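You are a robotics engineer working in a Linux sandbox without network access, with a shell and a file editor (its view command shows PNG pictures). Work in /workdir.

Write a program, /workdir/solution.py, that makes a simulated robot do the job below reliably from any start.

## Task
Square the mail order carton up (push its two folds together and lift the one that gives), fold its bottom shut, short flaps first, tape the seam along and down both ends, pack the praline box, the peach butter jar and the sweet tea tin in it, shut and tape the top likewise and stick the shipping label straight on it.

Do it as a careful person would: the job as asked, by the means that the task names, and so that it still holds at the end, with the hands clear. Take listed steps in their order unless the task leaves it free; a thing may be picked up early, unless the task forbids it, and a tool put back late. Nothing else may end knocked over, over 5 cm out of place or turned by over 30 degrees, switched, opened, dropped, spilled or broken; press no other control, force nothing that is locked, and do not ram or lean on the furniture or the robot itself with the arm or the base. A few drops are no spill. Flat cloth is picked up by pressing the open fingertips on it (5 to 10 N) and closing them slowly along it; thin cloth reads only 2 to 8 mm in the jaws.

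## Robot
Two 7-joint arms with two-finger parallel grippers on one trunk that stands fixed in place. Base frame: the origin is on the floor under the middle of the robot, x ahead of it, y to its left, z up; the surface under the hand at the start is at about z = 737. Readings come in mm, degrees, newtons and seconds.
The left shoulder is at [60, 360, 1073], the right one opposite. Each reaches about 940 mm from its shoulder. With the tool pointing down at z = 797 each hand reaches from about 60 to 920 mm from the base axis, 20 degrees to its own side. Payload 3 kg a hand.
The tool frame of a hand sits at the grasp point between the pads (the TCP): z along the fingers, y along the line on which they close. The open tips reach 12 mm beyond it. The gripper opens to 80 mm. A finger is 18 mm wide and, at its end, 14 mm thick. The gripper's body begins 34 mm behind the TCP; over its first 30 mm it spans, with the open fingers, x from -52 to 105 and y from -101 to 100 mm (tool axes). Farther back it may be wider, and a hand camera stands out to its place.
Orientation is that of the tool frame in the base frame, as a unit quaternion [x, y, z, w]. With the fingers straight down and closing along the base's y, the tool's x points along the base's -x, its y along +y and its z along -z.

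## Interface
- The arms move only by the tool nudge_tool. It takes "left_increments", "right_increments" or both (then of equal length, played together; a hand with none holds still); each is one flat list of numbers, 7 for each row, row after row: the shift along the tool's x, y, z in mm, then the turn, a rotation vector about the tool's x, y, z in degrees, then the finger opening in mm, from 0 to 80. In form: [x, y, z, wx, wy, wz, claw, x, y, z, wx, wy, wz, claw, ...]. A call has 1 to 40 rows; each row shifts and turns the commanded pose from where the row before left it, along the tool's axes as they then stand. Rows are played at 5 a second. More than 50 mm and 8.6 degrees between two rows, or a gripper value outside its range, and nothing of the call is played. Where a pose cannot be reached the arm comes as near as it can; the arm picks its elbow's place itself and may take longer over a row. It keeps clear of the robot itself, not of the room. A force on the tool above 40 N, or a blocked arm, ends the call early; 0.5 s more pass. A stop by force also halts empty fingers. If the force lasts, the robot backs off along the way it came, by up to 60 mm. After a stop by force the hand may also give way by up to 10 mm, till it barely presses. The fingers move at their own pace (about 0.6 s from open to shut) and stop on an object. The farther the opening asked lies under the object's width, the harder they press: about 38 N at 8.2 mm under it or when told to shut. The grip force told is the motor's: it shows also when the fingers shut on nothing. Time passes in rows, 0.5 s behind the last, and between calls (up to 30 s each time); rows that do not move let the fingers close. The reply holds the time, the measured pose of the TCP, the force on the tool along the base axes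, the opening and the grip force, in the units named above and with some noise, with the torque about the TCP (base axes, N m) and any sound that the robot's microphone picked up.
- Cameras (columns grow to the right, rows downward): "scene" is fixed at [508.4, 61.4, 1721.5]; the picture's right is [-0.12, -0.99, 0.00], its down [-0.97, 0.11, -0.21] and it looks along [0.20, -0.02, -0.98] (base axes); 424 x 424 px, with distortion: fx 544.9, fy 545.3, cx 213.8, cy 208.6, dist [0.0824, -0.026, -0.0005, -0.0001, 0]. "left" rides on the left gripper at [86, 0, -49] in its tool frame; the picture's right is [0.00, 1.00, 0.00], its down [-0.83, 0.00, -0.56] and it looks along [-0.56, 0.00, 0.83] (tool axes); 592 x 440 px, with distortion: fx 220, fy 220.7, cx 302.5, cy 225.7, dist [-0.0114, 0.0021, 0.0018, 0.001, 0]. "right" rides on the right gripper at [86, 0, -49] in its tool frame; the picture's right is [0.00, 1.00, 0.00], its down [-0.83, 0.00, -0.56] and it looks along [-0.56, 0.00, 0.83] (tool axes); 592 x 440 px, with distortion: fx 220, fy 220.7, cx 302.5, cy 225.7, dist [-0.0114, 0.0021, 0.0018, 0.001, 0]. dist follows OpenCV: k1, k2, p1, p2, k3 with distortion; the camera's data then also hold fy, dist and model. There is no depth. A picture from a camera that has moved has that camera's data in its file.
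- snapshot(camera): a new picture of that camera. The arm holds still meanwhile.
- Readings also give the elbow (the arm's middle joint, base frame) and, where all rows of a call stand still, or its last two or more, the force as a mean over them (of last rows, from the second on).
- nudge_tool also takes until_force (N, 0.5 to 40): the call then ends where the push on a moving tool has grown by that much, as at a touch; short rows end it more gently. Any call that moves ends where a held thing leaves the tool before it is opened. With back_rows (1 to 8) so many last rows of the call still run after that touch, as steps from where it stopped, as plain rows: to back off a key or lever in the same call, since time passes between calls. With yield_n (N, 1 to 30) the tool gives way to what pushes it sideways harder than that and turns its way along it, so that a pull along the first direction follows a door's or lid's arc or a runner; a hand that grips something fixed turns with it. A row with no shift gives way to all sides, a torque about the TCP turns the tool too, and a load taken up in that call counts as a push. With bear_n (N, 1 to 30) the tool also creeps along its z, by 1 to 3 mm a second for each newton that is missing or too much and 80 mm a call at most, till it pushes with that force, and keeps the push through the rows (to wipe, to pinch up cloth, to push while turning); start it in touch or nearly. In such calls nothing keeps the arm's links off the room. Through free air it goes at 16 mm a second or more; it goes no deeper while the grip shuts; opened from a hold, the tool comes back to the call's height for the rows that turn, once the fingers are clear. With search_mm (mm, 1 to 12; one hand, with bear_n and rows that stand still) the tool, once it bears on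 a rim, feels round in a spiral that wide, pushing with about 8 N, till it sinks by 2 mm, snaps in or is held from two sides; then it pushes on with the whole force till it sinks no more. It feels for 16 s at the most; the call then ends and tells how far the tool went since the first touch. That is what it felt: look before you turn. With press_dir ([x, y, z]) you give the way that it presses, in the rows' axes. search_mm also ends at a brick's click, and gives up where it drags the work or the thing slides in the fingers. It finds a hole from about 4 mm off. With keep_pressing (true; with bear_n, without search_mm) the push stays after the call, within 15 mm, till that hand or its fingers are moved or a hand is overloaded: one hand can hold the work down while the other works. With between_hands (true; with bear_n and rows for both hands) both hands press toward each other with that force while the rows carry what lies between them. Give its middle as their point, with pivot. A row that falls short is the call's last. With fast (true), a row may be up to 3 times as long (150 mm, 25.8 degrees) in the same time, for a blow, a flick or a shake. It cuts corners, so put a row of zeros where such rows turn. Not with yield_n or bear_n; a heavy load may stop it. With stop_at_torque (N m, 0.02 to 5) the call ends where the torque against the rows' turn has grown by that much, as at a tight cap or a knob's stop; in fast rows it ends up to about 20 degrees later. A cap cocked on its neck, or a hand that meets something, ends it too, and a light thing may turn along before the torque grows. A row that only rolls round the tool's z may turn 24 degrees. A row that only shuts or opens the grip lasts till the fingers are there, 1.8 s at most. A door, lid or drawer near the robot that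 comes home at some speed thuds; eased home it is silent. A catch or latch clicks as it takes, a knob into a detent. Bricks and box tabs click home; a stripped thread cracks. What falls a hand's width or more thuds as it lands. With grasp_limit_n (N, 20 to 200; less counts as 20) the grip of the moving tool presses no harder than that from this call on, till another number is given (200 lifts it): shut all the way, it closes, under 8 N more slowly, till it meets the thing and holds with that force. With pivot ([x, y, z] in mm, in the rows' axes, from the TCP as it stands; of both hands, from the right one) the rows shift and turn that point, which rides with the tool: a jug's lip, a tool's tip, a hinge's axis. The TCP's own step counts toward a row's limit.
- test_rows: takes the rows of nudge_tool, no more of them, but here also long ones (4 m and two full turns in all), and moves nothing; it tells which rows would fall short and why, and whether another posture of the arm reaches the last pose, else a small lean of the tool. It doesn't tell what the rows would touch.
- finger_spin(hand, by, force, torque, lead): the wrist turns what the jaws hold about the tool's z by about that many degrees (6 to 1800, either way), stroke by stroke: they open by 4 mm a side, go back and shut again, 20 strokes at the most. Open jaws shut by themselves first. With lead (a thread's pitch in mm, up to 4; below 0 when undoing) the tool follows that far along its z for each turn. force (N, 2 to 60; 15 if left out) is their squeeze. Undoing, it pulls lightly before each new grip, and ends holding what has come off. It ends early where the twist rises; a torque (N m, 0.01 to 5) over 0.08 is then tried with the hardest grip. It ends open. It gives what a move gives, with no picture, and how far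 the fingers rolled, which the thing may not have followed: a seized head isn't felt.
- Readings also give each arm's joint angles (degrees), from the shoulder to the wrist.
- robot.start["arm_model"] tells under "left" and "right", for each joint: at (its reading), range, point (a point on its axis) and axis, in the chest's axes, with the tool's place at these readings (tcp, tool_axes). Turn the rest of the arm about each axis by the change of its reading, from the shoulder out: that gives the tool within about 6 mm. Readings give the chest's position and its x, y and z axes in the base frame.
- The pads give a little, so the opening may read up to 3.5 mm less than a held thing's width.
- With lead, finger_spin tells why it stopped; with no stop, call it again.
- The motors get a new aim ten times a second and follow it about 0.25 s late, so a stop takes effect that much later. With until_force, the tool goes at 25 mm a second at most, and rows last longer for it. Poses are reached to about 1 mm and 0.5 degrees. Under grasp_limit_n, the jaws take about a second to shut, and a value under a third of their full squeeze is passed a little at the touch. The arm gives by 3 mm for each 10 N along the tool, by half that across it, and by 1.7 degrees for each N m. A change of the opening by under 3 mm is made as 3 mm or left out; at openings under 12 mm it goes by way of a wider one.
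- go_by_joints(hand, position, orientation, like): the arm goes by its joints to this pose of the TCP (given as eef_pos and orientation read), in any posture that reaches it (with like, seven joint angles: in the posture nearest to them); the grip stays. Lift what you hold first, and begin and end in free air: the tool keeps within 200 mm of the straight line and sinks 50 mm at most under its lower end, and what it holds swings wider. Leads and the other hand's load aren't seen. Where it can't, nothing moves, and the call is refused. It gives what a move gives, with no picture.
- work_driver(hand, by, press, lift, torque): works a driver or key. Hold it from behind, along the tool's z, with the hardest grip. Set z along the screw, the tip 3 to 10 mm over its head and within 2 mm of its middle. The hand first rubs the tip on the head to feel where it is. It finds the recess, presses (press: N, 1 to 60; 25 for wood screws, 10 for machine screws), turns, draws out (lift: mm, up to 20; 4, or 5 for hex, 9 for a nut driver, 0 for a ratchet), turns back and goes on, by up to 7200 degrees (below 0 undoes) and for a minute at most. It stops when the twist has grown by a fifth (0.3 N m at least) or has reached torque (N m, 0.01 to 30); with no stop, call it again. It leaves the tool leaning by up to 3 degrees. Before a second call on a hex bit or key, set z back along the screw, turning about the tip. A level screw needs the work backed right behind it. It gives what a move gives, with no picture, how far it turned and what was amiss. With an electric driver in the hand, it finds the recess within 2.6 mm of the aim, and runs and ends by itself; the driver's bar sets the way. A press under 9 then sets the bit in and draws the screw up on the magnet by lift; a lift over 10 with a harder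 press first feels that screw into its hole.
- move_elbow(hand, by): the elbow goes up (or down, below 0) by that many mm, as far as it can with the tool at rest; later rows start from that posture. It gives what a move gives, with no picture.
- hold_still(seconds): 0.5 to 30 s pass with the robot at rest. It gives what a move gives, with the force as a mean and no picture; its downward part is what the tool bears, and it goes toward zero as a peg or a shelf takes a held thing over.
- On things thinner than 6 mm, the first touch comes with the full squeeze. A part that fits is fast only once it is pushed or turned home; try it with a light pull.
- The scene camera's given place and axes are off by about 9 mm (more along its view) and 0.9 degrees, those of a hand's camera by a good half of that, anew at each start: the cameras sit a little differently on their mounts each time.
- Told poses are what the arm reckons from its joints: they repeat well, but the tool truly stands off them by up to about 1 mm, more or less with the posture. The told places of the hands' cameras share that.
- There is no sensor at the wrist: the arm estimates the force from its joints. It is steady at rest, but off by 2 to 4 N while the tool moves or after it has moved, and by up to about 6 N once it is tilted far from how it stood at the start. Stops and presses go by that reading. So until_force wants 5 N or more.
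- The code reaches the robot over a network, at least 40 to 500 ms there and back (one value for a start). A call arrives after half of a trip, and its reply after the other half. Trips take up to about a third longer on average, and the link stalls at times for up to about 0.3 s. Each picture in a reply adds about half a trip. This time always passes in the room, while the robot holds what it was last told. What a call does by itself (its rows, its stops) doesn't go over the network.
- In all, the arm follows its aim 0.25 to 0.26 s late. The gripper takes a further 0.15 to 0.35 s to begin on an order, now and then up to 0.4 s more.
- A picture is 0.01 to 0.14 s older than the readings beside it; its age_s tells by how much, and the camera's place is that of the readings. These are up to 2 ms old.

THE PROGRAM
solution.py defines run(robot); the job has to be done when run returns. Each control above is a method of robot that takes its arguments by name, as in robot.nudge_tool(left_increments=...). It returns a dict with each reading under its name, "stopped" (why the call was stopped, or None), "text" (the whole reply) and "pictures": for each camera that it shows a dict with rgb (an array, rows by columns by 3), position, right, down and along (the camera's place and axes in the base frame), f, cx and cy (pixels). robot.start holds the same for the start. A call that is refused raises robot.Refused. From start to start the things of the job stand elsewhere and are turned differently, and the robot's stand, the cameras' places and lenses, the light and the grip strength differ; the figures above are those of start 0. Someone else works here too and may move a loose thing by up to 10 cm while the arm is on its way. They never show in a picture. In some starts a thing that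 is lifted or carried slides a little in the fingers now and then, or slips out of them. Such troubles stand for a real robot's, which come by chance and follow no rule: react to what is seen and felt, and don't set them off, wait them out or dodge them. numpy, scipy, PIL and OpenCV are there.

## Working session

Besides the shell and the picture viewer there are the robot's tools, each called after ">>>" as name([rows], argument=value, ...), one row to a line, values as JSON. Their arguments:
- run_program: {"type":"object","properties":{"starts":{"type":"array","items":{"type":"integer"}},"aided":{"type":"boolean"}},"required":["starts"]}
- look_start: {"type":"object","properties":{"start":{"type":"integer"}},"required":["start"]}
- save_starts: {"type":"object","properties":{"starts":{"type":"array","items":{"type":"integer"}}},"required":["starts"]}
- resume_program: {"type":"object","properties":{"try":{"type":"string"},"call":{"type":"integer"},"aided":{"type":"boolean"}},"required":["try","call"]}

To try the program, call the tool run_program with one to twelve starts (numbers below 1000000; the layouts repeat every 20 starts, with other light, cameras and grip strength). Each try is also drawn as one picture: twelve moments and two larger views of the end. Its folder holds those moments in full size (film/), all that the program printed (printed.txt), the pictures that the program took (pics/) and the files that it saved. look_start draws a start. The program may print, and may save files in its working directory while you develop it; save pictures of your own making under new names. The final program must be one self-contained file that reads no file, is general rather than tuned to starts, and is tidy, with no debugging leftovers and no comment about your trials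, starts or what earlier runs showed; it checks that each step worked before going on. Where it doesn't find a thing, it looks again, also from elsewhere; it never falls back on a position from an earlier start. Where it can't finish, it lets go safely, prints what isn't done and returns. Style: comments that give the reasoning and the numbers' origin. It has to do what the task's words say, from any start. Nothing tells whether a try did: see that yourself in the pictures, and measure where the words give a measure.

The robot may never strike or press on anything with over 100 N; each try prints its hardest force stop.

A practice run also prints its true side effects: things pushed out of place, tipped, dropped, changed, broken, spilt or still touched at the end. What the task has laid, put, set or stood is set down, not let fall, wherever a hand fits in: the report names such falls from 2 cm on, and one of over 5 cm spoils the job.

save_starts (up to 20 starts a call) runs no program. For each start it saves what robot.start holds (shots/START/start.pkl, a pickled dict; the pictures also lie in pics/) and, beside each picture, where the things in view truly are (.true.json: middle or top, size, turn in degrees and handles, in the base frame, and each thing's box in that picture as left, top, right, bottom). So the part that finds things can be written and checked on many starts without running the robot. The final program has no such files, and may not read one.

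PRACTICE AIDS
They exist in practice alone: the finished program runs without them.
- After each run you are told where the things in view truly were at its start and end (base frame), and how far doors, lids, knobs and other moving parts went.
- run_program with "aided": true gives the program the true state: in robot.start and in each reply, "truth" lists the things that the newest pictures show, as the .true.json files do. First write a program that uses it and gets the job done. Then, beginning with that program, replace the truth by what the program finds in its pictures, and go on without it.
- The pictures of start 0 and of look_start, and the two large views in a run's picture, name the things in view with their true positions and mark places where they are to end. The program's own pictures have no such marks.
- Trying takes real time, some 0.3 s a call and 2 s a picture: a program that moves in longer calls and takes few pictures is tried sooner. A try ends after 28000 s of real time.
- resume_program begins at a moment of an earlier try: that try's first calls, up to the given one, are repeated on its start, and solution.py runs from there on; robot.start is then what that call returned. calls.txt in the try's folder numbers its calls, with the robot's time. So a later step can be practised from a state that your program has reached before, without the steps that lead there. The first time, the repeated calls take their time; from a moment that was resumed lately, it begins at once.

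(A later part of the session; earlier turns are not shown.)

>>> run_program(starts=[260,261,262,263,264,265,266,267,268,269])

```text
start 260: the program ran to its end; ended at 1144 s after 551 calls; force stops 0; side effects: none; picture: runs/112_start260/film.png
truly, at the start (base frame, mm): praline box middle [664.0, 274.0, 754.0], turned -36.0 degrees; mail order carton inside top [691.0, 16.0, 808.0], turned -108.0 degrees; peach butter jar middle [596.0, -358.0, 767.0], turned -73.0 degrees; sweet tea tin middle [669.0, 162.0, 768.0], turned 84.0 degrees; shipping label middle [783.0, 249.0, 809.0], turned -105.0 degrees; mail order carton right bottom flap middle [604.0, -135.0, 738.0], turned to -0.0 degrees (shut 90.0, open 0.0); mail order carton back bottom flap middle [609.0, -105.0, 745.0], turned to 0.0 degrees (shut 90.0, open 0.0); mail order carton back wall middle [691.0, -131.0, 745.0], turned to 178.0 degrees (shut 90.0, open 0.0); mail order carton left bottom flap middle [664.0, 56.0, 742.0], turned to 0.0 degrees (shut 90.0, open 0.0); mail order carton front bottom flap middle [651.0, 28.0, 736.0], turned to 0.0 degrees (shut 90.0, open 0.0); label feeder middle [813.0, 241.0, 772.0], turned -105.0 degrees; mail order carton back top flap middle [774.0, -157.0, 745.0], turned to 0.0 degrees (shut 90.0, open 0.0); mail order carton left wall middle [743.0, 31.0, 742.0], turned to 2.0 degrees (shut 90.0, open 0.0); red tape gun middle [757.0, -391.0, 763.0], turned 30.0 degrees; mail order carton front top flap middle [816.0, -24.0, 736.0], turned to 0.0 degrees (shut 90.0, open 0.0); mail order carton left top flap middle [821.0, 6.0, 742.0], turned to 0.0 degrees (shut 90.0, open 0.0)
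truly, at the end (base frame, mm): mail order carton middle [654.0, -79.0, 787.0], turned 175.0 degrees; shipping label middle [656.0, -41.0, 839.0], turned -95.0 degrees; mail order carton front top flap middle [658.0, -44.0, 837.0], turned to 90.3 degrees (shut 90.0, open 0.0); mail order carton back top flap middle [663.0, 28.0, 837.0], turned to 90.2 degrees (shut 90.0, open 0.0); mail order carton right top flap middle [595.0, -2.0, 833.0], turned to 89.9 degrees (shut 90.0, open 0.0); mail order carton back wall middle [666.0, 64.0, 787.0], turned to 90.2 degrees (shut 90.0, open 0.0); mail order carton left top flap middle [726.0, -13.0, 833.0], turned to 89.9 degrees (shut 90.0, open 0.0); mail order carton right wall middle [559.0, 1.0, 787.0], turned to 89.8 degrees (shut 90.0, open 0.0); mail order carton left wall middle [762.0, -16.0, 787.0], turned to 89.8 degrees (shut 90.0, open 0.0); label feeder middle [813.0, 241.0, 772.0], turned -105.0 degrees; red tape gun middle [756.0, -391.0, 763.0], turned 30.0 degrees
truly, parts that move: mail order carton right bottom flap turns from 90 (shut) to 0 (open) degrees: -0 at the start, -0 to 98.2 on the way, 89.7 at the end; mail order carton back bottom flap turns from 90 (shut) to 0 (open) degrees: 0 at the start, -4.6 to 90.3 on the way, 90 at the end; mail order carton back wall turns from 90 (shut) to 0 (open) degrees: 178 at the start, 45 to 178 on the way, 90.2 at the end; mail order carton left bottom flap turns from 90 (shut) to 0 (open) degrees: 0 at the start, 0 to 99 on the way, 89.7 at the end; mail order carton front bottom flap turns from 90 (shut) to 0 (open) degrees: 0 at the start, -2.3 to 90.3 on the way, 90 at the end; mail order carton back top flap turns from 90 (shut) to 0 (open) degrees: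 0 at the start, -114.1 to 90.3 on the way, 90.2 at the end; mail order carton left wall turns from 90 (shut) to 0 (open) degrees: 2 at the start, 2 to 135 on the way, 89.8 at the end; mail order carton front top flap turns from 90 (shut) to 0 (open) degrees: 0 at the start, -113.9 to 90.3 on the way, 90.3 at the end
The parcel is packed, taped and labelled.

start 261: the program ran to its end; ended at 1070 s after 552 calls; force stops 0; side effects: none; picture: runs/112_start261/film.png
truly, at the start (base frame, mm): mail order carton middle [709.0, -55.0, 741.0], turned -94.0 degrees; praline box middle [729.0, 164.0, 760.0], turned -61.0 degrees; mail order carton inside top [665.0, -52.0, 813.0], turned -94.0 degrees; peach butter jar middle [605.0, -369.0, 773.0], turned -84.0 degrees; sweet tea tin middle [617.0, 191.0, 773.0], turned -99.0 degrees; shipping label middle [832.0, 143.0, 815.0], turned -94.0 degrees; mail order carton back bottom flap middle [615.0, -189.0, 750.0], turned to 0.0 degrees (shut 90.0, open 0.0); mail order carton back wall middle [701.0, -194.0, 750.0], turned to 178.0 degrees (shut 90.0, open 0.0); red tape gun middle [739.0, -443.0, 769.0], turned 6.0 degrees; mail order carton back top flap middle [787.0, -200.0, 750.0], turned to 0.0 degrees (shut 90.0, open 0.0); mail order carton front bottom flap middle [623.0, -49.0, 741.0], turned to 0.0 degrees (shut 90.0, open 0.0); mail order carton left bottom flap middle [629.0, -20.0, 748.0], turned to 0.0 degrees (shut 90.0, open 0.0); mail order carton left wall middle [711.0, -25.0, 748.0], turned to 2.0 degrees (shut 90.0, open 0.0)
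truly, at the end (base frame, mm): mail order carton middle [660.0, -114.0, 792.0], turned 178.0 degrees; shipping label middle [659.0, -74.0, 845.0], turned -92.0 degrees; mail order carton back top flap middle [664.0, -6.0, 842.0], turned to 90.2 degrees (shut 90.0, open 0.0); mail order carton front top flap middle [661.0, -78.0, 843.0], turned to 90.2 degrees (shut 90.0, open 0.0); mail order carton right top flap middle [597.0, -39.0, 839.0], turned to 89.9 degrees (shut 90.0, open 0.0); mail order carton back wall middle [665.0, 30.0, 792.0], turned to 90.2 degrees (shut 90.0, open 0.0); mail order carton left top flap middle [729.0, -45.0, 839.0], turned to 89.9 degrees (shut 90.0, open 0.0); mail order carton right wall middle [561.0, -38.0, 792.0], turned to 89.8 degrees (shut 90.0, open 0.0); mail order carton left wall middle [764.0, -46.0, 792.0], turned to 89.8 degrees (shut 90.0, open 0.0); label feeder middle [863.0, 141.0, 777.0], turned -94.0 degrees; red tape gun middle [739.0, -441.0, 769.0], turned 7.0 degrees
truly, parts that move: mail order carton back bottom flap turns from 90 (shut) to 0 (open) degrees: 0 at the start, -1.6 to 90.3 on the way, 90 at the end; mail order carton back wall turns from 90 (shut) to 0 (open) degrees: 178 at the start, 45 to 178 on the way, 90.2 at the end; mail order carton back top flap turns from 90 (shut) to 0 (open) degrees: 0 at the start, -114.9 to 90.4 on the way, 90.2 at the end; mail order carton front bottom flap turns from 90 (shut) to 0 (open) degrees: 0 at the start, -1.5 to 90.3 on the way, 90 at the end; mail order carton left bottom flap turns from 90 (shut) to 0 (open) degrees: 0 at the start, 0 to 101.1 on the way, 89.7 at the end; mail order carton left wall turns from 90 (shut) to 0 (open) degrees: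 2 at the start, 2 to 135 on the way, 89.8 at the end; mail order carton left top flap turns from 90 (shut) to 0 (open) degrees: 0 at the start, -9.1 to 99.5 on the way, 89.9 at the end; mail order carton front top flap turns from 90 (shut) to 0 (open) degrees: 0 at the start, -115.4 to 90.3 on the way, 90.2 at the end
The parcel is packed, taped and labelled.

start 262: the program ran to its end; ended at 1217 s after 611 calls; force stops 1, the hardest at 40 N; side effects: none; picture: runs/112_start262/film.png
truly, at the start (base frame, mm): praline box middle [691.0, 300.0, 758.0], turned -85.0 degrees; mail order carton inside top [657.0, 57.0, 812.0], turned -100.0 degrees; peach butter jar middle [626.0, -241.0, 771.0], turned -58.0 degrees; sweet tea tin middle [908.0, 158.0, 772.0], turned -66.0 degrees; shipping label middle [835.0, 303.0, 813.0], turned -77.0 degrees; mail order carton back bottom flap middle [591.0, -73.0, 749.0], turned to 0.0 degrees (shut 90.0, open 0.0); mail order carton back wall middle [676.0, -88.0, 749.0], turned to 178.0 degrees (shut 90.0, open 0.0); mail order carton front bottom flap middle [616.0, 65.0, 740.0], turned to 0.0 degrees (shut 90.0, open 0.0); mail order carton back top flap middle [760.0, -104.0, 749.0], turned to 0.0 degrees (shut 90.0, open 0.0); mail order carton left bottom flap middle [625.0, 94.0, 746.0], turned to 0.0 degrees (shut 90.0, open 0.0); mail order carton left wall middle [706.0, 79.0, 746.0], turned to 2.0 degrees (shut 90.0, open 0.0); mail order carton front top flap middle [786.0, 34.0, 740.0], turned to 0.0 degrees (shut 90.0, open 0.0); mail order carton left top flap middle [787.0, 64.0, 746.0], turned to 0.0 degrees (shut 90.0, open 0.0)
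truly, at the end (base frame, mm): mail order carton middle [655.0, -71.0, 791.0], turned 175.0 degrees; shipping label middle [659.0, -30.0, 843.0], turned -96.0 degrees; mail order carton front top flap middle [658.0, -35.0, 841.0], turned to 90.3 degrees (shut 90.0, open 0.0); mail order carton back top flap middle [664.0, 37.0, 841.0], turned to 90.3 degrees (shut 90.0, open 0.0); mail order carton right top flap middle [596.0, 7.0, 838.0], turned to 89.9 degrees (shut 90.0, open 0.0); mail order carton back wall middle [668.0, 72.0, 791.0], turned to 90.3 degrees (shut 90.0, open 0.0); mail order carton left top flap middle [727.0, -6.0, 838.0], turned to 89.9 degrees (shut 90.0, open 0.0); mail order carton right wall middle [560.0, 10.0, 791.0], turned to 89.7 degrees (shut 90.0, open 0.0); mail order carton left wall middle [763.0, -9.0, 791.0], turned to 89.7 degrees (shut 90.0, open 0.0); label feeder middle [866.0, 309.0, 776.0], turned -76.0 degrees; red tape gun middle [850.0, -310.0, 767.0], turned -7.0 degrees
truly, parts that move: mail order carton back bottom flap turns from 90 (shut) to 0 (open) degrees: 0 at the start, -1.4 to 90.3 on the way, 90 at the end; mail order carton back wall turns from 90 (shut) to 0 (open) degrees: 178 at the start, 45 to 178 on the way, 90.3 at the end; mail order carton front bottom flap turns from 90 (shut) to 0 (open) degrees: 0 at the start, -0.6 to 90.3 on the way, 90 at the end; mail order carton back top flap turns from 90 (shut) to 0 (open) degrees: 0 at the start, -115.2 to 90.5 on the way, 90.3 at the end; mail order carton left bottom flap turns from 90 (shut) to 0 (open) degrees: 0 at the start, 0 to 100.7 on the way, 89.7 at the end; mail order carton left wall turns from 90 (shut) to 0 (open) degrees: 2 at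 the start, 2 to 135 on the way, 89.7 at the end; mail order carton front top flap turns from 90 (shut) to 0 (open) degrees: 0 at the start, -115 to 90.3 on the way, 90.3 at the end; mail order carton left top flap turns from 90 (shut) to 0 (open) degrees: 0 at the start, -9 to 99.2 on the way, 89.9 at the end
Trying to make room for the carton: stopped in row 1 (left hand): the force on the tool passed its limit at 40 N (the readings are from after the stop); the commanded pose is now the measured one.
The parcel is packed, taped and labelled.

start 263: the program ran to its end; ended at 1192 s after 529 calls; force stops 0; side effects: none; picture: runs/112_start263/film.png
truly, at the start (base frame, mm): mail order carton middle [730.0, 55.0, 735.0], turned -87.0 degrees; praline box middle [730.0, 305.0, 753.0], turned 59.0 degrees; mail order carton inside top [686.0, 52.0, 807.0], turned -87.0 degrees; peach butter jar middle [663.0, -269.0, 766.0], turned -77.0 degrees; sweet tea tin middle [623.0, 329.0, 767.0], turned -46.0 degrees; shipping label middle [829.0, 266.0, 808.0], turned -87.0 degrees; mail order carton back bottom flap middle [652.0, -90.0, 744.0], turned to 0.0 degrees (shut 90.0, open 0.0); mail order carton back wall middle [738.0, -85.0, 744.0], turned to 178.0 degrees (shut 90.0, open 0.0); mail order carton front bottom flap middle [644.0, 50.0, 735.0], turned to 0.0 degrees (shut 90.0, open 0.0); mail order carton left bottom flap middle [646.0, 80.0, 741.0], turned to 0.0 degrees (shut 90.0, open 0.0); mail order carton left wall middle [729.0, 85.0, 741.0], turned to 2.0 degrees (shut 90.0, open 0.0); mail order carton back top flap middle [824.0, -80.0, 744.0], turned to 0.0 degrees (shut 90.0, open 0.0); mail order carton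 front top flap middle [816.0, 60.0, 735.0], turned to 0.0 degrees (shut 90.0, open 0.0); mail order carton left top flap middle [811.0, 89.0, 741.0], turned to 0.0 degrees (shut 90.0, open 0.0); red tape gun middle [805.0, -328.0, 762.0], turned 13.0 degrees
truly, at the end (base frame, mm): mail order carton middle [664.0, -67.0, 786.0], turned 172.0 degrees; shipping label middle [665.0, -27.0, 839.0], turned -98.0 degrees; mail order carton front top flap middle [669.0, -32.0, 836.0], turned to 90.2 degrees (shut 90.0, open 0.0); mail order carton back top flap middle [678.0, 40.0, 836.0], turned to 90.2 degrees (shut 90.0, open 0.0); mail order carton right top flap middle [608.0, 13.0, 833.0], turned to 89.9 degrees (shut 90.0, open 0.0); mail order carton left top flap middle [739.0, -5.0, 833.0], turned to 89.9 degrees (shut 90.0, open 0.0); mail order carton back wall middle [683.0, 75.0, 786.0], turned to 90.2 degrees (shut 90.0, open 0.0); mail order carton right wall middle [573.0, 18.0, 786.0], turned to 89.8 degrees (shut 90.0, open 0.0); mail order carton left wall middle [775.0, -10.0, 786.0], turned to 89.8 degrees (shut 90.0, open 0.0); label feeder middle [860.0, 267.0, 771.0], turned -87.0 degrees; red tape gun middle [804.0, -328.0, 762.0], turned 14.0 degrees
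truly, parts that move: mail order carton back bottom flap turns from 90 (shut) to 0 (open) degrees: 0 at the start, -2.5 to 90.3 on the way, 90 at the end; mail order carton back wall turns from 90 (shut) to 0 (open) degrees: 178 at the start, 45 to 178 on the way, 90.2 at the end; mail order carton front bottom flap turns from 90 (shut) to 0 (open) degrees: 0 at the start, -0.5 to 90.3 on the way, 90 at the end; mail order carton left bottom flap turns from 90 (shut) to 0 (open) degrees: 0 at the start, 0 to 100.6 on the way, 89.7 at the end; mail order carton left wall turns from 90 (shut) to 0 (open) degrees: 2 at the start, 2 to 135 on the way, 89.8 at the end; mail order carton back top flap turns from 90 (shut) to 0 (open) degrees: 0 at the start, -114.9 to 90.5 on the way, 90.2 at the end; mail order carton front top flap turns from 90 (shut) to 0 (open) degrees: 0 at the start, -117.2 to 90.3 on the way, 90.2 at the end; mail order carton left top flap turns from 90 (shut) to 0 (open) degrees: 0 at the start, -5.8 to 99.9 on the way, 89.9 at the end
The parcel is packed, taped and labelled.

start 264: the program ran to its end; ended at 1095 s after 604 calls; force stops 0; side effects: praline box was let fall 2 cm into its place; picture: runs/112_start264/film.png
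truly, at the start (base frame, mm): mail order carton middle [676.0, 11.0, 735.0], turned -72.0 degrees; praline box middle [616.0, 284.0, 753.0], turned 143.0 degrees; mail order carton inside top [634.0, -3.0, 807.0], turned -72.0 degrees; peach butter jar middle [633.0, -285.0, 766.0], turned -60.0 degrees; sweet tea tin middle [613.0, 180.0, 767.0], turned -162.0 degrees; shipping label middle [749.0, 266.0, 808.0], turned -74.0 degrees; mail order carton back bottom flap middle [637.0, -149.0, 744.0], turned to 0.0 degrees (shut 90.0, open 0.0); mail order carton back wall middle [719.0, -123.0, 744.0], turned to 178.0 degrees (shut 90.0, open 0.0); mail order carton front bottom flap middle [594.0, -16.0, 735.0], turned to 0.0 degrees (shut 90.0, open 0.0); mail order carton left bottom flap middle [589.0, 14.0, 741.0], turned to 0.0 degrees (shut 90.0, open 0.0); mail order carton back top flap middle [801.0, -96.0, 744.0], turned to 0.0 degrees (shut 90.0, open 0.0); mail order carton left wall middle [667.0, 39.0, 741.0], turned to 2.0 degrees (shut 90.0, open 0.0); label feeder middle [779.0, 274.0, 771.0], turned -74.0 degrees; red tape gun middle [744.0, -413.0, 762.0], turned 9.0 degrees; mail order carton front top flap middle [758.0, 37.0, 735.0], turned to 0.0 degrees (shut 90.0, open 0.0); mail order carton left top flap middle [745.0, 64.0, 741.0], turned to 0.0 degrees (shut 90.0, open 0.0)
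truly, at the end (base frame, mm): mail order carton middle [639.0, -85.0, 786.0], turned -174.0 degrees; shipping label middle [631.0, -47.0, 838.0], turned -84.0 degrees; mail order carton front top flap middle [635.0, -49.0, 836.0], turned to 90.2 degrees (shut 90.0, open 0.0); mail order carton back top flap middle [627.0, 23.0, 836.0], turned to 90.3 degrees (shut 90.0, open 0.0); mail order carton right top flap middle [565.0, -20.0, 832.0], turned to 89.9 degrees (shut 90.0, open 0.0); mail order carton back wall middle [623.0, 58.0, 786.0], turned to 90.2 degrees (shut 90.0, open 0.0); mail order carton left top flap middle [697.0, -6.0, 832.0], turned to 89.9 degrees (shut 90.0, open 0.0); mail order carton right wall middle [530.0, -24.0, 786.0], turned to 89.8 degrees (shut 90.0, open 0.0); mail order carton left wall middle [732.0, -2.0, 786.0], turned to 89.8 degrees (shut 90.0, open 0.0); label feeder middle [779.0, 274.0, 771.0], turned -74.0 degrees; red tape gun middle [743.0, -412.0, 762.0], turned 10.0 degrees
truly, parts that move: mail order carton back bottom flap turns from 90 (shut) to 0 (open) degrees: 0 at the start, -1.4 to 90.3 on the way, 90 at the end; mail order carton back wall turns from 90 (shut) to 0 (open) degrees: 178 at the start, 45 to 178 on the way, 90.2 at the end; mail order carton front bottom flap turns from 90 (shut) to 0 (open) degrees: 0 at the start, -1.4 to 90.3 on the way, 90 at the end; mail order carton left bottom flap turns from 90 (shut) to 0 (open) degrees: 0 at the start, 0 to 102.4 on the way, 89.7 at the end; mail order carton back top flap turns from 90 (shut) to 0 (open) degrees: 0 at the start, -116.9 to 90.5 on the way, 90.3 at the end; mail order carton left wall turns from 90 (shut) to 0 (open) degrees: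 2 at the start, 2 to 135 on the way, 89.8 at the end; mail order carton front top flap turns from 90 (shut) to 0 (open) degrees: 0 at the start, -116.7 to 90.3 on the way, 90.2 at the end; mail order carton left top flap turns from 90 (shut) to 0 (open) degrees: 0 at the start, -8.4 to 101 on the way, 89.9 at the end
Trying to pack the goods: it has slipped out of the left hand.
The parcel is packed, taped and labelled.

start 265: the program ran to its end; ended at 1059 s after 549 calls; force stops 0; side effects: none; picture: runs/112_start265/film.png
truly, at the start (base frame, mm): mail order carton middle [658.0, 35.0, 732.0], turned -88.0 degrees; praline box middle [711.0, 241.0, 751.0], turned -26.0 degrees; mail order carton inside top [614.0, 33.0, 804.0], turned -88.0 degrees; peach butter jar middle [675.0, -259.0, 764.0], turned -88.0 degrees; sweet tea tin middle [605.0, 257.0, 764.0], turned 162.0 degrees; shipping label middle [815.0, 241.0, 806.0], turned -84.0 degrees; mail order carton back bottom flap middle [578.0, -108.0, 741.0], turned to 0.0 degrees (shut 90.0, open 0.0); mail order carton back wall middle [664.0, -105.0, 741.0], turned to 178.0 degrees (shut 90.0, open 0.0); mail order carton left bottom flap middle [574.0, 62.0, 739.0], turned to 0.0 degrees (shut 90.0, open 0.0); mail order carton front bottom flap middle [572.0, 32.0, 732.0], turned to 0.0 degrees (shut 90.0, open 0.0); mail order carton left wall middle [657.0, 65.0, 739.0], turned to 2.0 degrees (shut 90.0, open 0.0); mail order carton back top flap middle [750.0, -101.0, 741.0], turned to 0.0 degrees (shut 90.0, open 0.0); label feeder middle [846.0, 245.0, 768.0], turned -84.0 degrees; mail order carton left top flap middle [739.0, 69.0, 739.0], turned to 0.0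 degrees (shut 90.0, open 0.0); mail order carton front top flap middle [744.0, 39.0, 732.0], turned to 0.0 degrees (shut 90.0, open 0.0); red tape gun middle [730.0, -347.0, 760.0], turned 14.0 degrees
truly, at the end (base frame, mm): mail order carton middle [622.0, -59.0, 783.0], turned -179.0 degrees; shipping label middle [619.0, -20.0, 835.0], turned -88.0 degrees; mail order carton front top flap middle [622.0, -23.0, 833.0], turned to 90.3 degrees (shut 90.0, open 0.0); mail order carton back top flap middle [620.0, 49.0, 833.0], turned to 90.3 degrees (shut 90.0, open 0.0); mail order carton right top flap middle [555.0, 11.0, 830.0], turned to 89.9 degrees (shut 90.0, open 0.0); mail order carton back wall middle [619.0, 84.0, 783.0], turned to 90.2 degrees (shut 90.0, open 0.0); mail order carton left top flap middle [687.0, 14.0, 830.0], turned to 89.9 degrees (shut 90.0, open 0.0); mail order carton right wall middle [519.0, 11.0, 783.0], turned to 89.8 degrees (shut 90.0, open 0.0); mail order carton left wall middle [723.0, 15.0, 783.0], turned to 89.8 degrees (shut 90.0, open 0.0); red tape gun middle [731.0, -345.0, 760.0], turned 14.0 degrees; label feeder middle [846.0, 245.0, 768.0], turned -84.0 degrees
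truly, parts that move: mail order carton back bottom flap turns from 90 (shut) to 0 (open) degrees: 0 at the start, -1.5 to 90.3 on the way, 90 at the end; mail order carton back wall turns from 90 (shut) to 0 (open) degrees: 178 at the start, 45 to 178 on the way, 90.2 at the end; mail order carton left bottom flap turns from 90 (shut) to 0 (open) degrees: 0 at the start, 0 to 100.1 on the way, 89.7 at the end; mail order carton front bottom flap turns from 90 (shut) to 0 (open) degrees: 0 at the start, -0.9 to 90.3 on the way, 90 at the end; mail order carton left wall turns from 90 (shut) to 0 (open) degrees: 2 at the start, 2 to 135 on the way, 89.8 at the end; mail order carton back top flap turns from 90 (shut) to 0 (open) degrees: 0 at the start, -115.2 to 90.4 on the way, 90.3 at the end; mail order carton left top flap turns from 90 (shut) to 0 (open) degrees: 0 at the start, -8.8 to 99.7 on the way, 89.9 at the end; mail order carton front top flap turns from 90 (shut) to 0 (open) degrees: 0 at the start, -115.9 to 90.3 on the way, 90.3 at the end
The parcel is packed, taped and labelled.

start 266: the program ran to its end; ended at 1034 s after 543 calls; force stops 0; side effects: none; picture: runs/112_start266/film.png
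truly, at the start (base frame, mm): mail order carton middle [690.0, -88.0, 734.0], turned -108.0 degrees; praline box middle [726.0, 209.0, 752.0], turned -144.0 degrees; mail order carton inside top [647.0, -74.0, 806.0], turned -108.0 degrees; peach butter jar middle [555.0, -423.0, 766.0], turned -94.0 degrees; sweet tea tin middle [622.0, 118.0, 766.0], turned -64.0 degrees; shipping label middle [834.0, 131.0, 808.0], turned -92.0 degrees; mail order carton back wall middle [646.0, -221.0, 743.0], turned to 178.0 degrees (shut 90.0, open 0.0); mail order carton back top flap middle [728.0, -248.0, 743.0], turned to 0.0 degrees (shut 90.0, open 0.0); mail order carton back bottom flap middle [564.0, -194.0, 743.0], turned to 0.0 degrees (shut 90.0, open 0.0); mail order carton front top flap middle [772.0, -115.0, 734.0], turned to 0.0 degrees (shut 90.0, open 0.0); mail order carton left wall middle [699.0, -59.0, 741.0], turned to 2.0 degrees (shut 90.0, open 0.0); mail order carton front bottom flap middle [608.0, -61.0, 734.0], turned to 0.0 degrees (shut 90.0, open 0.0); mail order carton left top flap middle [777.0, -85.0, 741.0], turned to 0.0 degrees (shut 90.0, open 0.0); mail order carton left bottom flap middle [621.0, -34.0, 741.0], turned to 0.0 degrees (shut 90.0, open 0.0); label feeder middle [864.0, 130.0, 770.0], turned -92.0 degrees; red tape gun middle [774.0, -471.0, 761.0], turned -3.0 degrees
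truly, at the end (base frame, mm): mail order carton middle [616.0, -125.0, 785.0], turned 174.0 degrees; shipping label middle [619.0, -83.0, 837.0], turned -97.0 degrees; mail order carton front top flap middle [620.0, -90.0, 835.0], turned to 90.3 degrees (shut 90.0, open 0.0); mail order carton back top flap middle [628.0, -18.0, 835.0], turned to 90.2 degrees (shut 90.0, open 0.0); mail order carton right top flap middle [558.0, -46.0, 832.0], turned to 89.9 degrees (shut 90.0, open 0.0); mail order carton left top flap middle [690.0, -61.0, 832.0], turned to 89.9 degrees (shut 90.0, open 0.0); mail order carton back wall middle [632.0, 18.0, 785.0], turned to 90.2 degrees (shut 90.0, open 0.0); mail order carton right wall middle [523.0, -42.0, 785.0], turned to 89.8 degrees (shut 90.0, open 0.0); mail order carton left wall middle [725.0, -65.0, 785.0], turned to 89.8 degrees (shut 90.0, open 0.0); label feeder middle [864.0, 130.0, 770.0], turned -92.0 degrees; red tape gun middle [773.0, -469.0, 761.0], turned -3.0 degrees
truly, parts that move: mail order carton back wall turns from 90 (shut) to 0 (open) degrees: 178 at the start, 45 to 178 on the way, 90.2 at the end; mail order carton back top flap turns from 90 (shut) to 0 (open) degrees: 0 at the start, -113.5 to 90.4 on the way, 90.2 at the end; mail order carton back bottom flap turns from 90 (shut) to 0 (open) degrees: 0 at the start, -1.5 to 90.2 on the way, 90 at the end; mail order carton front top flap turns from 90 (shut) to 0 (open) degrees: 0 at the start, -114.5 to 90.3 on the way, 90.3 at the end; mail order carton left wall turns from 90 (shut) to 0 (open) degrees: 2 at the start, 2 to 135 on the way, 89.8 at the end; mail order carton front bottom flap turns from 90 (shut) to 0 (open) degrees: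 0 at the start, -1.2 to 90.2 on the way, 90 at the end; mail order carton left top flap turns from 90 (shut) to 0 (open) degrees: 0 at the start, -9.6 to 98.9 on the way, 89.9 at the end; mail order carton left bottom flap turns from 90 (shut) to 0 (open) degrees: 0 at the start, 0 to 100.7 on the way, 89.7 at the end
The parcel is packed, taped and labelled.

start 267: the program ran to its end; ended at 1353 s after 642 calls; force stops 0; side effects: none; picture: runs/112_start267/film.png
truly, at the start (base frame, mm): mail order carton middle [677.0, 137.0, 744.0], turned -83.0 degrees; praline box middle [666.0, 416.0, 763.0], turned 90.0 degrees; mail order carton inside top [633.0, 132.0, 816.0], turned -83.0 degrees; peach butter jar middle [632.0, -191.0, 776.0], turned -73.0 degrees; sweet tea tin middle [574.0, 354.0, 776.0], turned 162.0 degrees; shipping label middle [762.0, 354.0, 818.0], turned -83.0 degrees; mail order carton back bottom flap middle [609.0, -12.0, 753.0], turned to 0.0 degrees (shut 90.0, open 0.0); mail order carton back wall middle [694.0, -2.0, 753.0], turned to 178.0 degrees (shut 90.0, open 0.0); mail order carton front bottom flap middle [592.0, 127.0, 744.0], turned to 0.0 degrees (shut 90.0, open 0.0); mail order carton left bottom flap middle [592.0, 157.0, 751.0], turned to 0.0 degrees (shut 90.0, open 0.0); mail order carton left wall middle [674.0, 167.0, 751.0], turned to 2.0 degrees (shut 90.0, open 0.0); mail order carton back top flap middle [780.0, 9.0, 753.0], turned to 0.0 degrees (shut 90.0, open 0.0)
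truly, at the end (base frame, mm): mail order carton middle [622.0, -36.0, 795.0], turned 178.0 degrees; shipping label middle [621.0, 3.0, 848.0], turned -92.0 degrees; mail order carton front top flap middle [623.0, -1.0, 846.0], turned to 90.2 degrees (shut 90.0, open 0.0); mail order carton back top flap middle [626.0, 72.0, 846.0], turned to 90.3 degrees (shut 90.0, open 0.0); mail order carton right top flap middle [559.0, 38.0, 842.0], turned to 89.9 degrees (shut 90.0, open 0.0); mail order carton back wall middle [627.0, 107.0, 795.0], turned to 90.2 degrees (shut 90.0, open 0.0); mail order carton left top flap middle [691.0, 33.0, 842.0], turned to 89.9 degrees (shut 90.0, open 0.0); mail order carton right wall middle [523.0, 39.0, 795.0], turned to 89.8 degrees (shut 90.0, open 0.0); mail order carton left wall middle [726.0, 32.0, 795.0], turned to 89.8 degrees (shut 90.0, open 0.0); red tape gun middle [778.0, -237.0, 772.0], turned 17.0 degrees; label feeder middle [793.0, 358.0, 780.0], turned -83.0 degrees
truly, parts that move: mail order carton back bottom flap turns from 90 (shut) to 0 (open) degrees: 0 at the start, -1.5 to 90.3 on the way, 90 at the end; mail order carton back wall turns from 90 (shut) to 0 (open) degrees: 178 at the start, 45.9 to 178 on the way, 90.2 at the end; mail order carton front bottom flap turns from 90 (shut) to 0 (open) degrees: 0 at the start, -1 to 90.3 on the way, 90 at the end; mail order carton left bottom flap turns from 90 (shut) to 0 (open) degrees: 0 at the start, 0 to 100.1 on the way, 89.7 at the end; mail order carton left wall turns from 90 (shut) to 0 (open) degrees: 2 at the start, 2 to 134.1 on the way, 89.8 at the end; mail order carton back top flap turns from 90 (shut) to 0 (open) degrees: 0 at the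 start, -116.7 to 90.5 on the way, 90.3 at the end; mail order carton left top flap turns from 90 (shut) to 0 (open) degrees: 0 at the start, -9.4 to 100.2 on the way, 89.9 at the end; mail order carton front top flap turns from 90 (shut) to 0 (open) degrees: 0 at the start, -117.1 to 90.3 on the way, 90.2 at the end
Trying to make room for the carton: it has slipped out of the right hand.
Trying to pack the goods: it has slipped out of the left hand.
The parcel is packed, taped and labelled.

start 268: the program ran to its end; ended at 1092 s after 519 calls; force stops 0; side effects: none; picture: runs/112_start268/film.png
truly, at the start (base frame, mm): mail order carton middle [706.0, -15.0, 748.0], turned -92.0 degrees; praline box middle [689.0, 283.0, 766.0], turned -7.0 degrees; mail order carton inside top [661.0, -14.0, 819.0], turned -92.0 degrees; peach butter jar middle [621.0, -304.0, 779.0], turned -63.0 degrees; sweet tea tin middle [682.0, 153.0, 779.0], turned 124.0 degrees; shipping label middle [830.0, 188.0, 821.0], turned -88.0 degrees; mail order carton back bottom flap middle [614.0, -152.0, 756.0], turned to 0.0 degrees (shut 90.0, open 0.0); mail order carton back wall middle [701.0, -155.0, 756.0], turned to 178.0 degrees (shut 90.0, open 0.0); red tape gun middle [714.0, -440.0, 775.0], turned -1.0 degrees; mail order carton front bottom flap middle [619.0, -12.0, 748.0], turned to 0.0 degrees (shut 90.0, open 0.0); mail order carton back top flap middle [787.0, -158.0, 756.0], turned to 0.0 degrees (shut 90.0, open 0.0); mail order carton left bottom flap middle [624.0, 18.0, 754.0], turned to 0.0 degrees (shut 90.0, open 0.0); mail order carton left wall middle [707.0, 15.0, 754.0], turned to 2.0 degrees (shut 90.0, open 0.0);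 label feeder middle [861.0, 189.0, 783.0], turned -88.0 degrees; mail order carton front top flap middle [792.0, -18.0, 748.0], turned to 0.0 degrees (shut 90.0, open 0.0)
truly, at the end (base frame, mm): mail order carton middle [645.0, -95.0, 798.0], turned 179.0 degrees; shipping label middle [643.0, -56.0, 851.0], turned -91.0 degrees; mail order carton front top flap middle [646.0, -59.0, 849.0], turned to 90.3 degrees (shut 90.0, open 0.0); mail order carton back top flap middle [647.0, 13.0, 849.0], turned to 90.2 degrees (shut 90.0, open 0.0); mail order carton right top flap middle [580.0, -22.0, 845.0], turned to 89.9 degrees (shut 90.0, open 0.0); mail order carton back wall middle [647.0, 49.0, 798.0], turned to 90.2 degrees (shut 90.0, open 0.0); mail order carton left top flap middle [712.0, -24.0, 845.0], turned to 89.9 degrees (shut 90.0, open 0.0); mail order carton right wall middle [544.0, -21.0, 798.0], turned to 89.8 degrees (shut 90.0, open 0.0); mail order carton left wall middle [748.0, -25.0, 798.0], turned to 89.8 degrees (shut 90.0, open 0.0); label feeder middle [861.0, 189.0, 783.0], turned -88.0 degrees; red tape gun middle [715.0, -439.0, 775.0], turned -1.0 degrees; carton leaflet middle [993.0, -123.0, 878.0], turned -101.0 degrees
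truly, parts that move: mail order carton back bottom flap turns from 90 (shut) to 0 (open) degrees: 0 at the start, -2.9 to 90.3 on the way, 90 at the end; mail order carton back wall turns from 90 (shut) to 0 (open) degrees: 178 at the start, 45 to 178 on the way, 90.2 at the end; mail order carton front bottom flap turns from 90 (shut) to 0 (open) degrees: 0 at the start, -1.5 to 90.3 on the way, 90 at the end; mail order carton back top flap turns from 90 (shut) to 0 (open) degrees: 0 at the start, -113.8 to 90.4 on the way, 90.2 at the end; mail order carton left bottom flap turns from 90 (shut) to 0 (open) degrees: 0 at the start, 0 to 102.1 on the way, 89.7 at the end; mail order carton left wall turns from 90 (shut) to 0 (open) degrees: 2 at the start, 2 to 135 on the way, 89.8 at the end; mail order carton front top flap turns from 90 (shut) to 0 (open) degrees: 0 at the start, -115.3 to 90.3 on the way, 90.3 at the end; mail order carton left top flap turns from 90 (shut) to 0 (open) degrees: 0 at the start, -8.2 to 99.5 on the way, 89.9 at the end
The parcel is packed, taped and labelled.

start 269: the program ran to its end; ended at 1286 s after 566 calls; force stops 0; side effects: none; picture: runs/112_start269/film.png
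truly, at the start (base frame, mm): mail order carton middle [658.0, -44.0, 738.0], turned -80.0 degrees; praline box middle [661.0, 230.0, 756.0], turned 129.0 degrees; mail order carton inside top [614.0, -52.0, 809.0], turned -80.0 degrees; peach butter jar middle [564.0, -373.0, 769.0], turned -75.0 degrees; sweet tea tin middle [656.0, 125.0, 769.0], turned 102.0 degrees; shipping label middle [800.0, 130.0, 811.0], turned -52.0 degrees; mail order carton back bottom flap middle [598.0, -197.0, 746.0], turned to 0.0 degrees (shut 90.0, open 0.0); mail order carton front bottom flap middle [573.0, -60.0, 738.0], turned to 0.0 degrees (shut 90.0, open 0.0); mail order carton back wall middle [683.0, -182.0, 746.0], turned to 178.0 degrees (shut 90.0, open 0.0); mail order carton left bottom flap middle [571.0, -29.0, 744.0], turned to 0.0 degrees (shut 90.0, open 0.0); mail order carton left wall middle [653.0, -15.0, 744.0], turned to 2.0 degrees (shut 90.0, open 0.0); label feeder middle [825.0, 149.0, 773.0], turned -52.0 degrees; mail order carton back top flap middle [768.0, -167.0, 746.0], turned to 0.0 degrees (shut 90.0, open 0.0); mail order carton left top flap middle [734.0, 0.0, 744.0], turned to 0.0 degrees (shut 90.0, open 0.0); mail order carton front top flap middle [743.0, -29.0, 738.0], turned to 0.0 degrees (shut 90.0, open 0.0)
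truly, at the end (base frame, mm): mail order carton middle [621.0, -224.0, 788.0], turned -179.0 degrees; shipping label middle [616.0, -183.0, 841.0], turned -88.0 degrees; mail order carton front top flap middle [620.0, -188.0, 839.0], turned to 90.2 degrees (shut 90.0, open 0.0); mail order carton back top flap middle [618.0, -116.0, 839.0], turned to 90.2 degrees (shut 90.0, open 0.0); mail order carton right top flap middle [553.0, -154.0, 835.0], turned to 89.9 degrees (shut 90.0, open 0.0); mail order carton back wall middle [617.0, -80.0, 788.0], turned to 90.2 degrees (shut 90.0, open 0.0); mail order carton left top flap middle [685.0, -150.0, 835.0], turned to 89.9 degrees (shut 90.0, open 0.0); mail order carton right wall middle [517.0, -154.0, 788.0], turned to 89.8 degrees (shut 90.0, open 0.0); mail order carton left wall middle [721.0, -149.0, 788.0], turned to 89.8 degrees (shut 90.0, open 0.0); red tape gun middle [775.0, -467.0, 765.0], turned -8.0 degrees; label feeder middle [825.0, 149.0, 773.0], turned -52.0 degrees
truly, parts that move: mail order carton back bottom flap turns from 90 (shut) to 0 (open) degrees: 0 at the start, -1.5 to 90.3 on the way, 90 at the end; mail order carton front bottom flap turns from 90 (shut) to 0 (open) degrees: 0 at the start, -0.5 to 90.3 on the way, 90 at the end; mail order carton back wall turns from 90 (shut) to 0 (open) degrees: 178 at the start, 45 to 178 on the way, 90.2 at the end; mail order carton left bottom flap turns from 90 (shut) to 0 (open) degrees: 0 at the start, 0 to 101.7 on the way, 89.7 at the end; mail order carton left wall turns from 90 (shut) to 0 (open) degrees: 2 at the start, 2 to 135 on the way, 89.8 at the end; mail order carton back top flap turns from 90 (shut) to 0 (open) degrees: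 0 at the start, -113.8 to 90.5 on the way, 90.2 at the end; mail order carton left top flap turns from 90 (shut) to 0 (open) degrees: 0 at the start, -9.5 to 100.2 on the way, 89.9 at the end; mail order carton front top flap turns from 90 (shut) to 0 (open) degrees: 0 at the start, -116.2 to 90.3 on the way, 90.2 at the end
The parcel is packed, taped and labelled.
```

```bash
cd /workdir && export OMP_NUM_THREADS=1 && python tools/proof.py 112 260 261 262 263 264 | head; cp tmp/a.png tmp/p1.png; python tools/proof.py 112 265 266 267 268 269 | head; cp tmp/a.png tmp/p2.png; grep -n -i -B7 -A3 "40 N\|limit at" runs/112_start262/calls.txt | cut -c1-220 | head -24; head -45 runs/112_start262/calls.txt | tail -22 | cut -c1-150
```

```text
24 54.2 s nudge_tool
25 55.4 s hold_still
26 55.6 s snapshot
27 57.8 s nudge_tool
28 59.0 s hold_still
29 59.2 s snapshot
30 61.8 s nudge_tool
31 63.7 s nudge_tool
32 69.3 s nudge_tool
33 70.8 s nudge_tool
34 72.0 s nudge_tool
35 74.0 s nudge_tool
36 75.5 s nudge_tool
37 76.4 s nudge_tool
38 78.1 s nudge_tool
39 79.6 s nudge_tool
40 82.0 s nudge_tool
41 82.2 s test_rows
42 85.7 s nudge_tool
43 85.9 s test_rows
44 88.0 s nudge_tool
45 88.2 s test_rows
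```

View /workdir/tmp/p1.png

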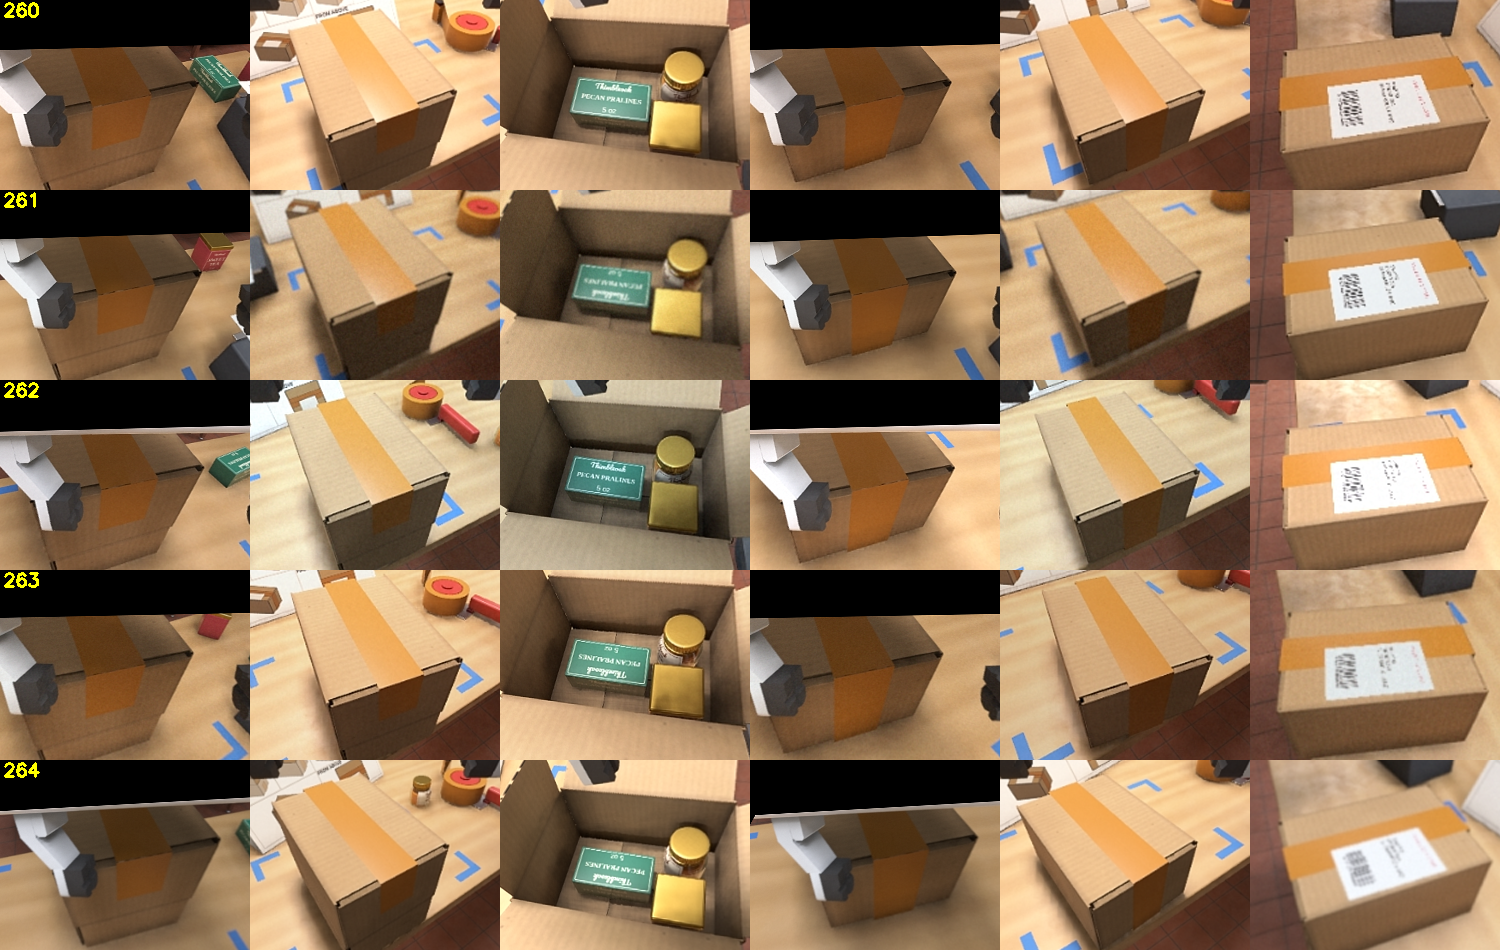

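View /workdir/tmp/p2.png

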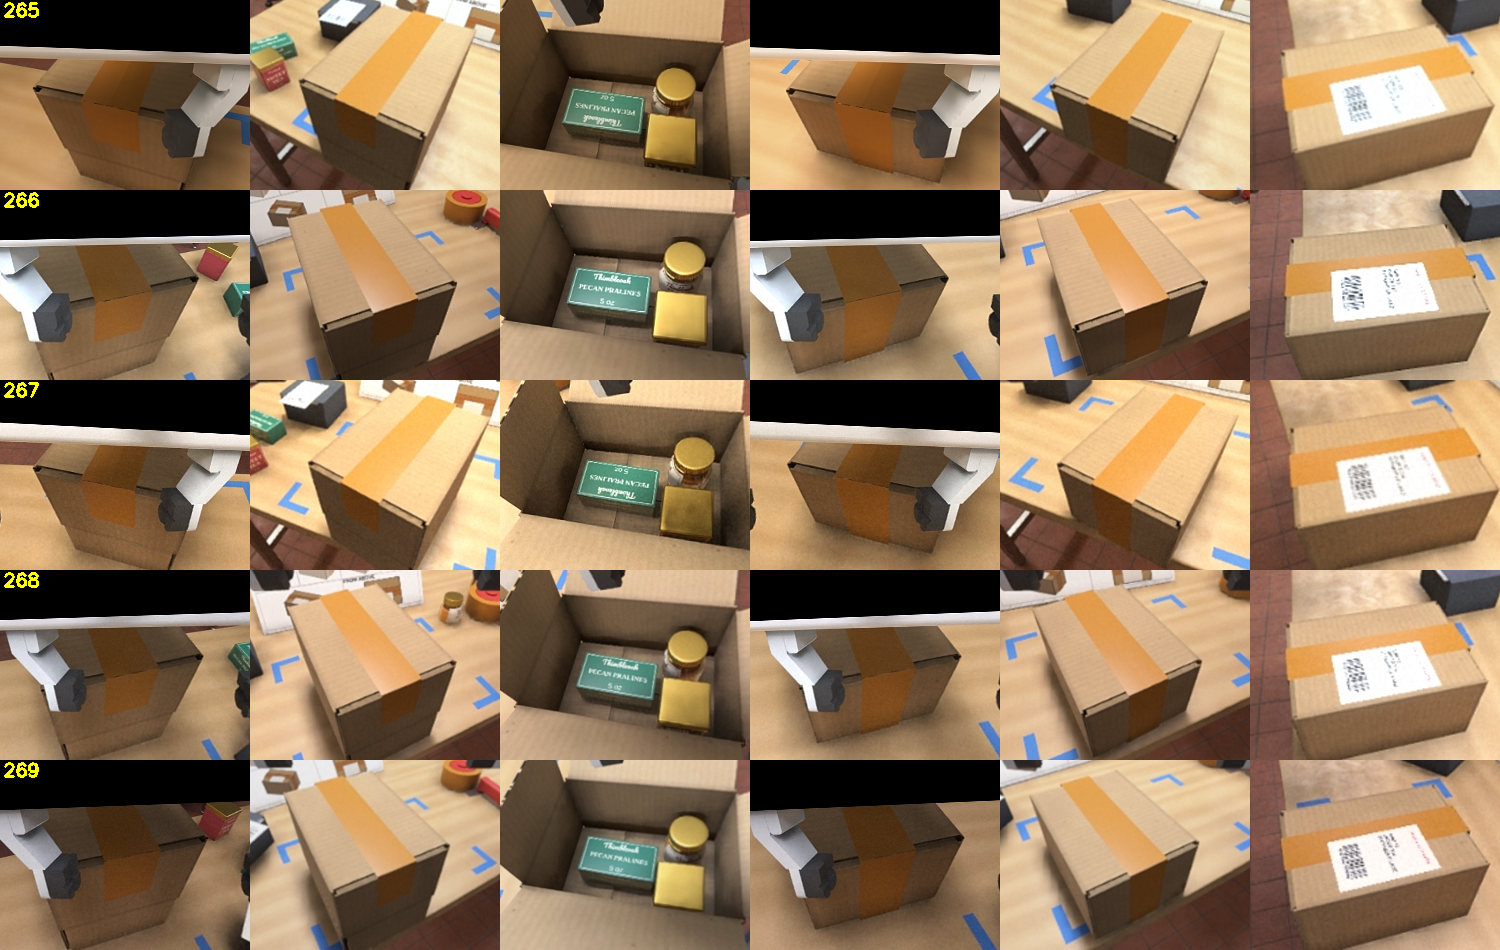

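```bash
cd /workdir && cmp solution.py tmp/final_111.py && echo "solution.py is the tried file"; cat runs/11[12]_start*/printed.txt | cut -c1-100 | sort | uniq -c
```

```text
solution.py is the tried file
     20 The parcel is packed, taped and labelled.
      1 Trying to make room for the carton: it has slipped out of the left hand.
      3 Trying to make room for the carton: it has slipped out of the right hand.
      1 Trying to make room for the carton: stopped in row 1 (left hand): the force on the tool passed its l
      2 Trying to pack the goods: it has slipped out of the left hand.
      1 Trying to pack the goods: it has slipped out of the right hand.
```

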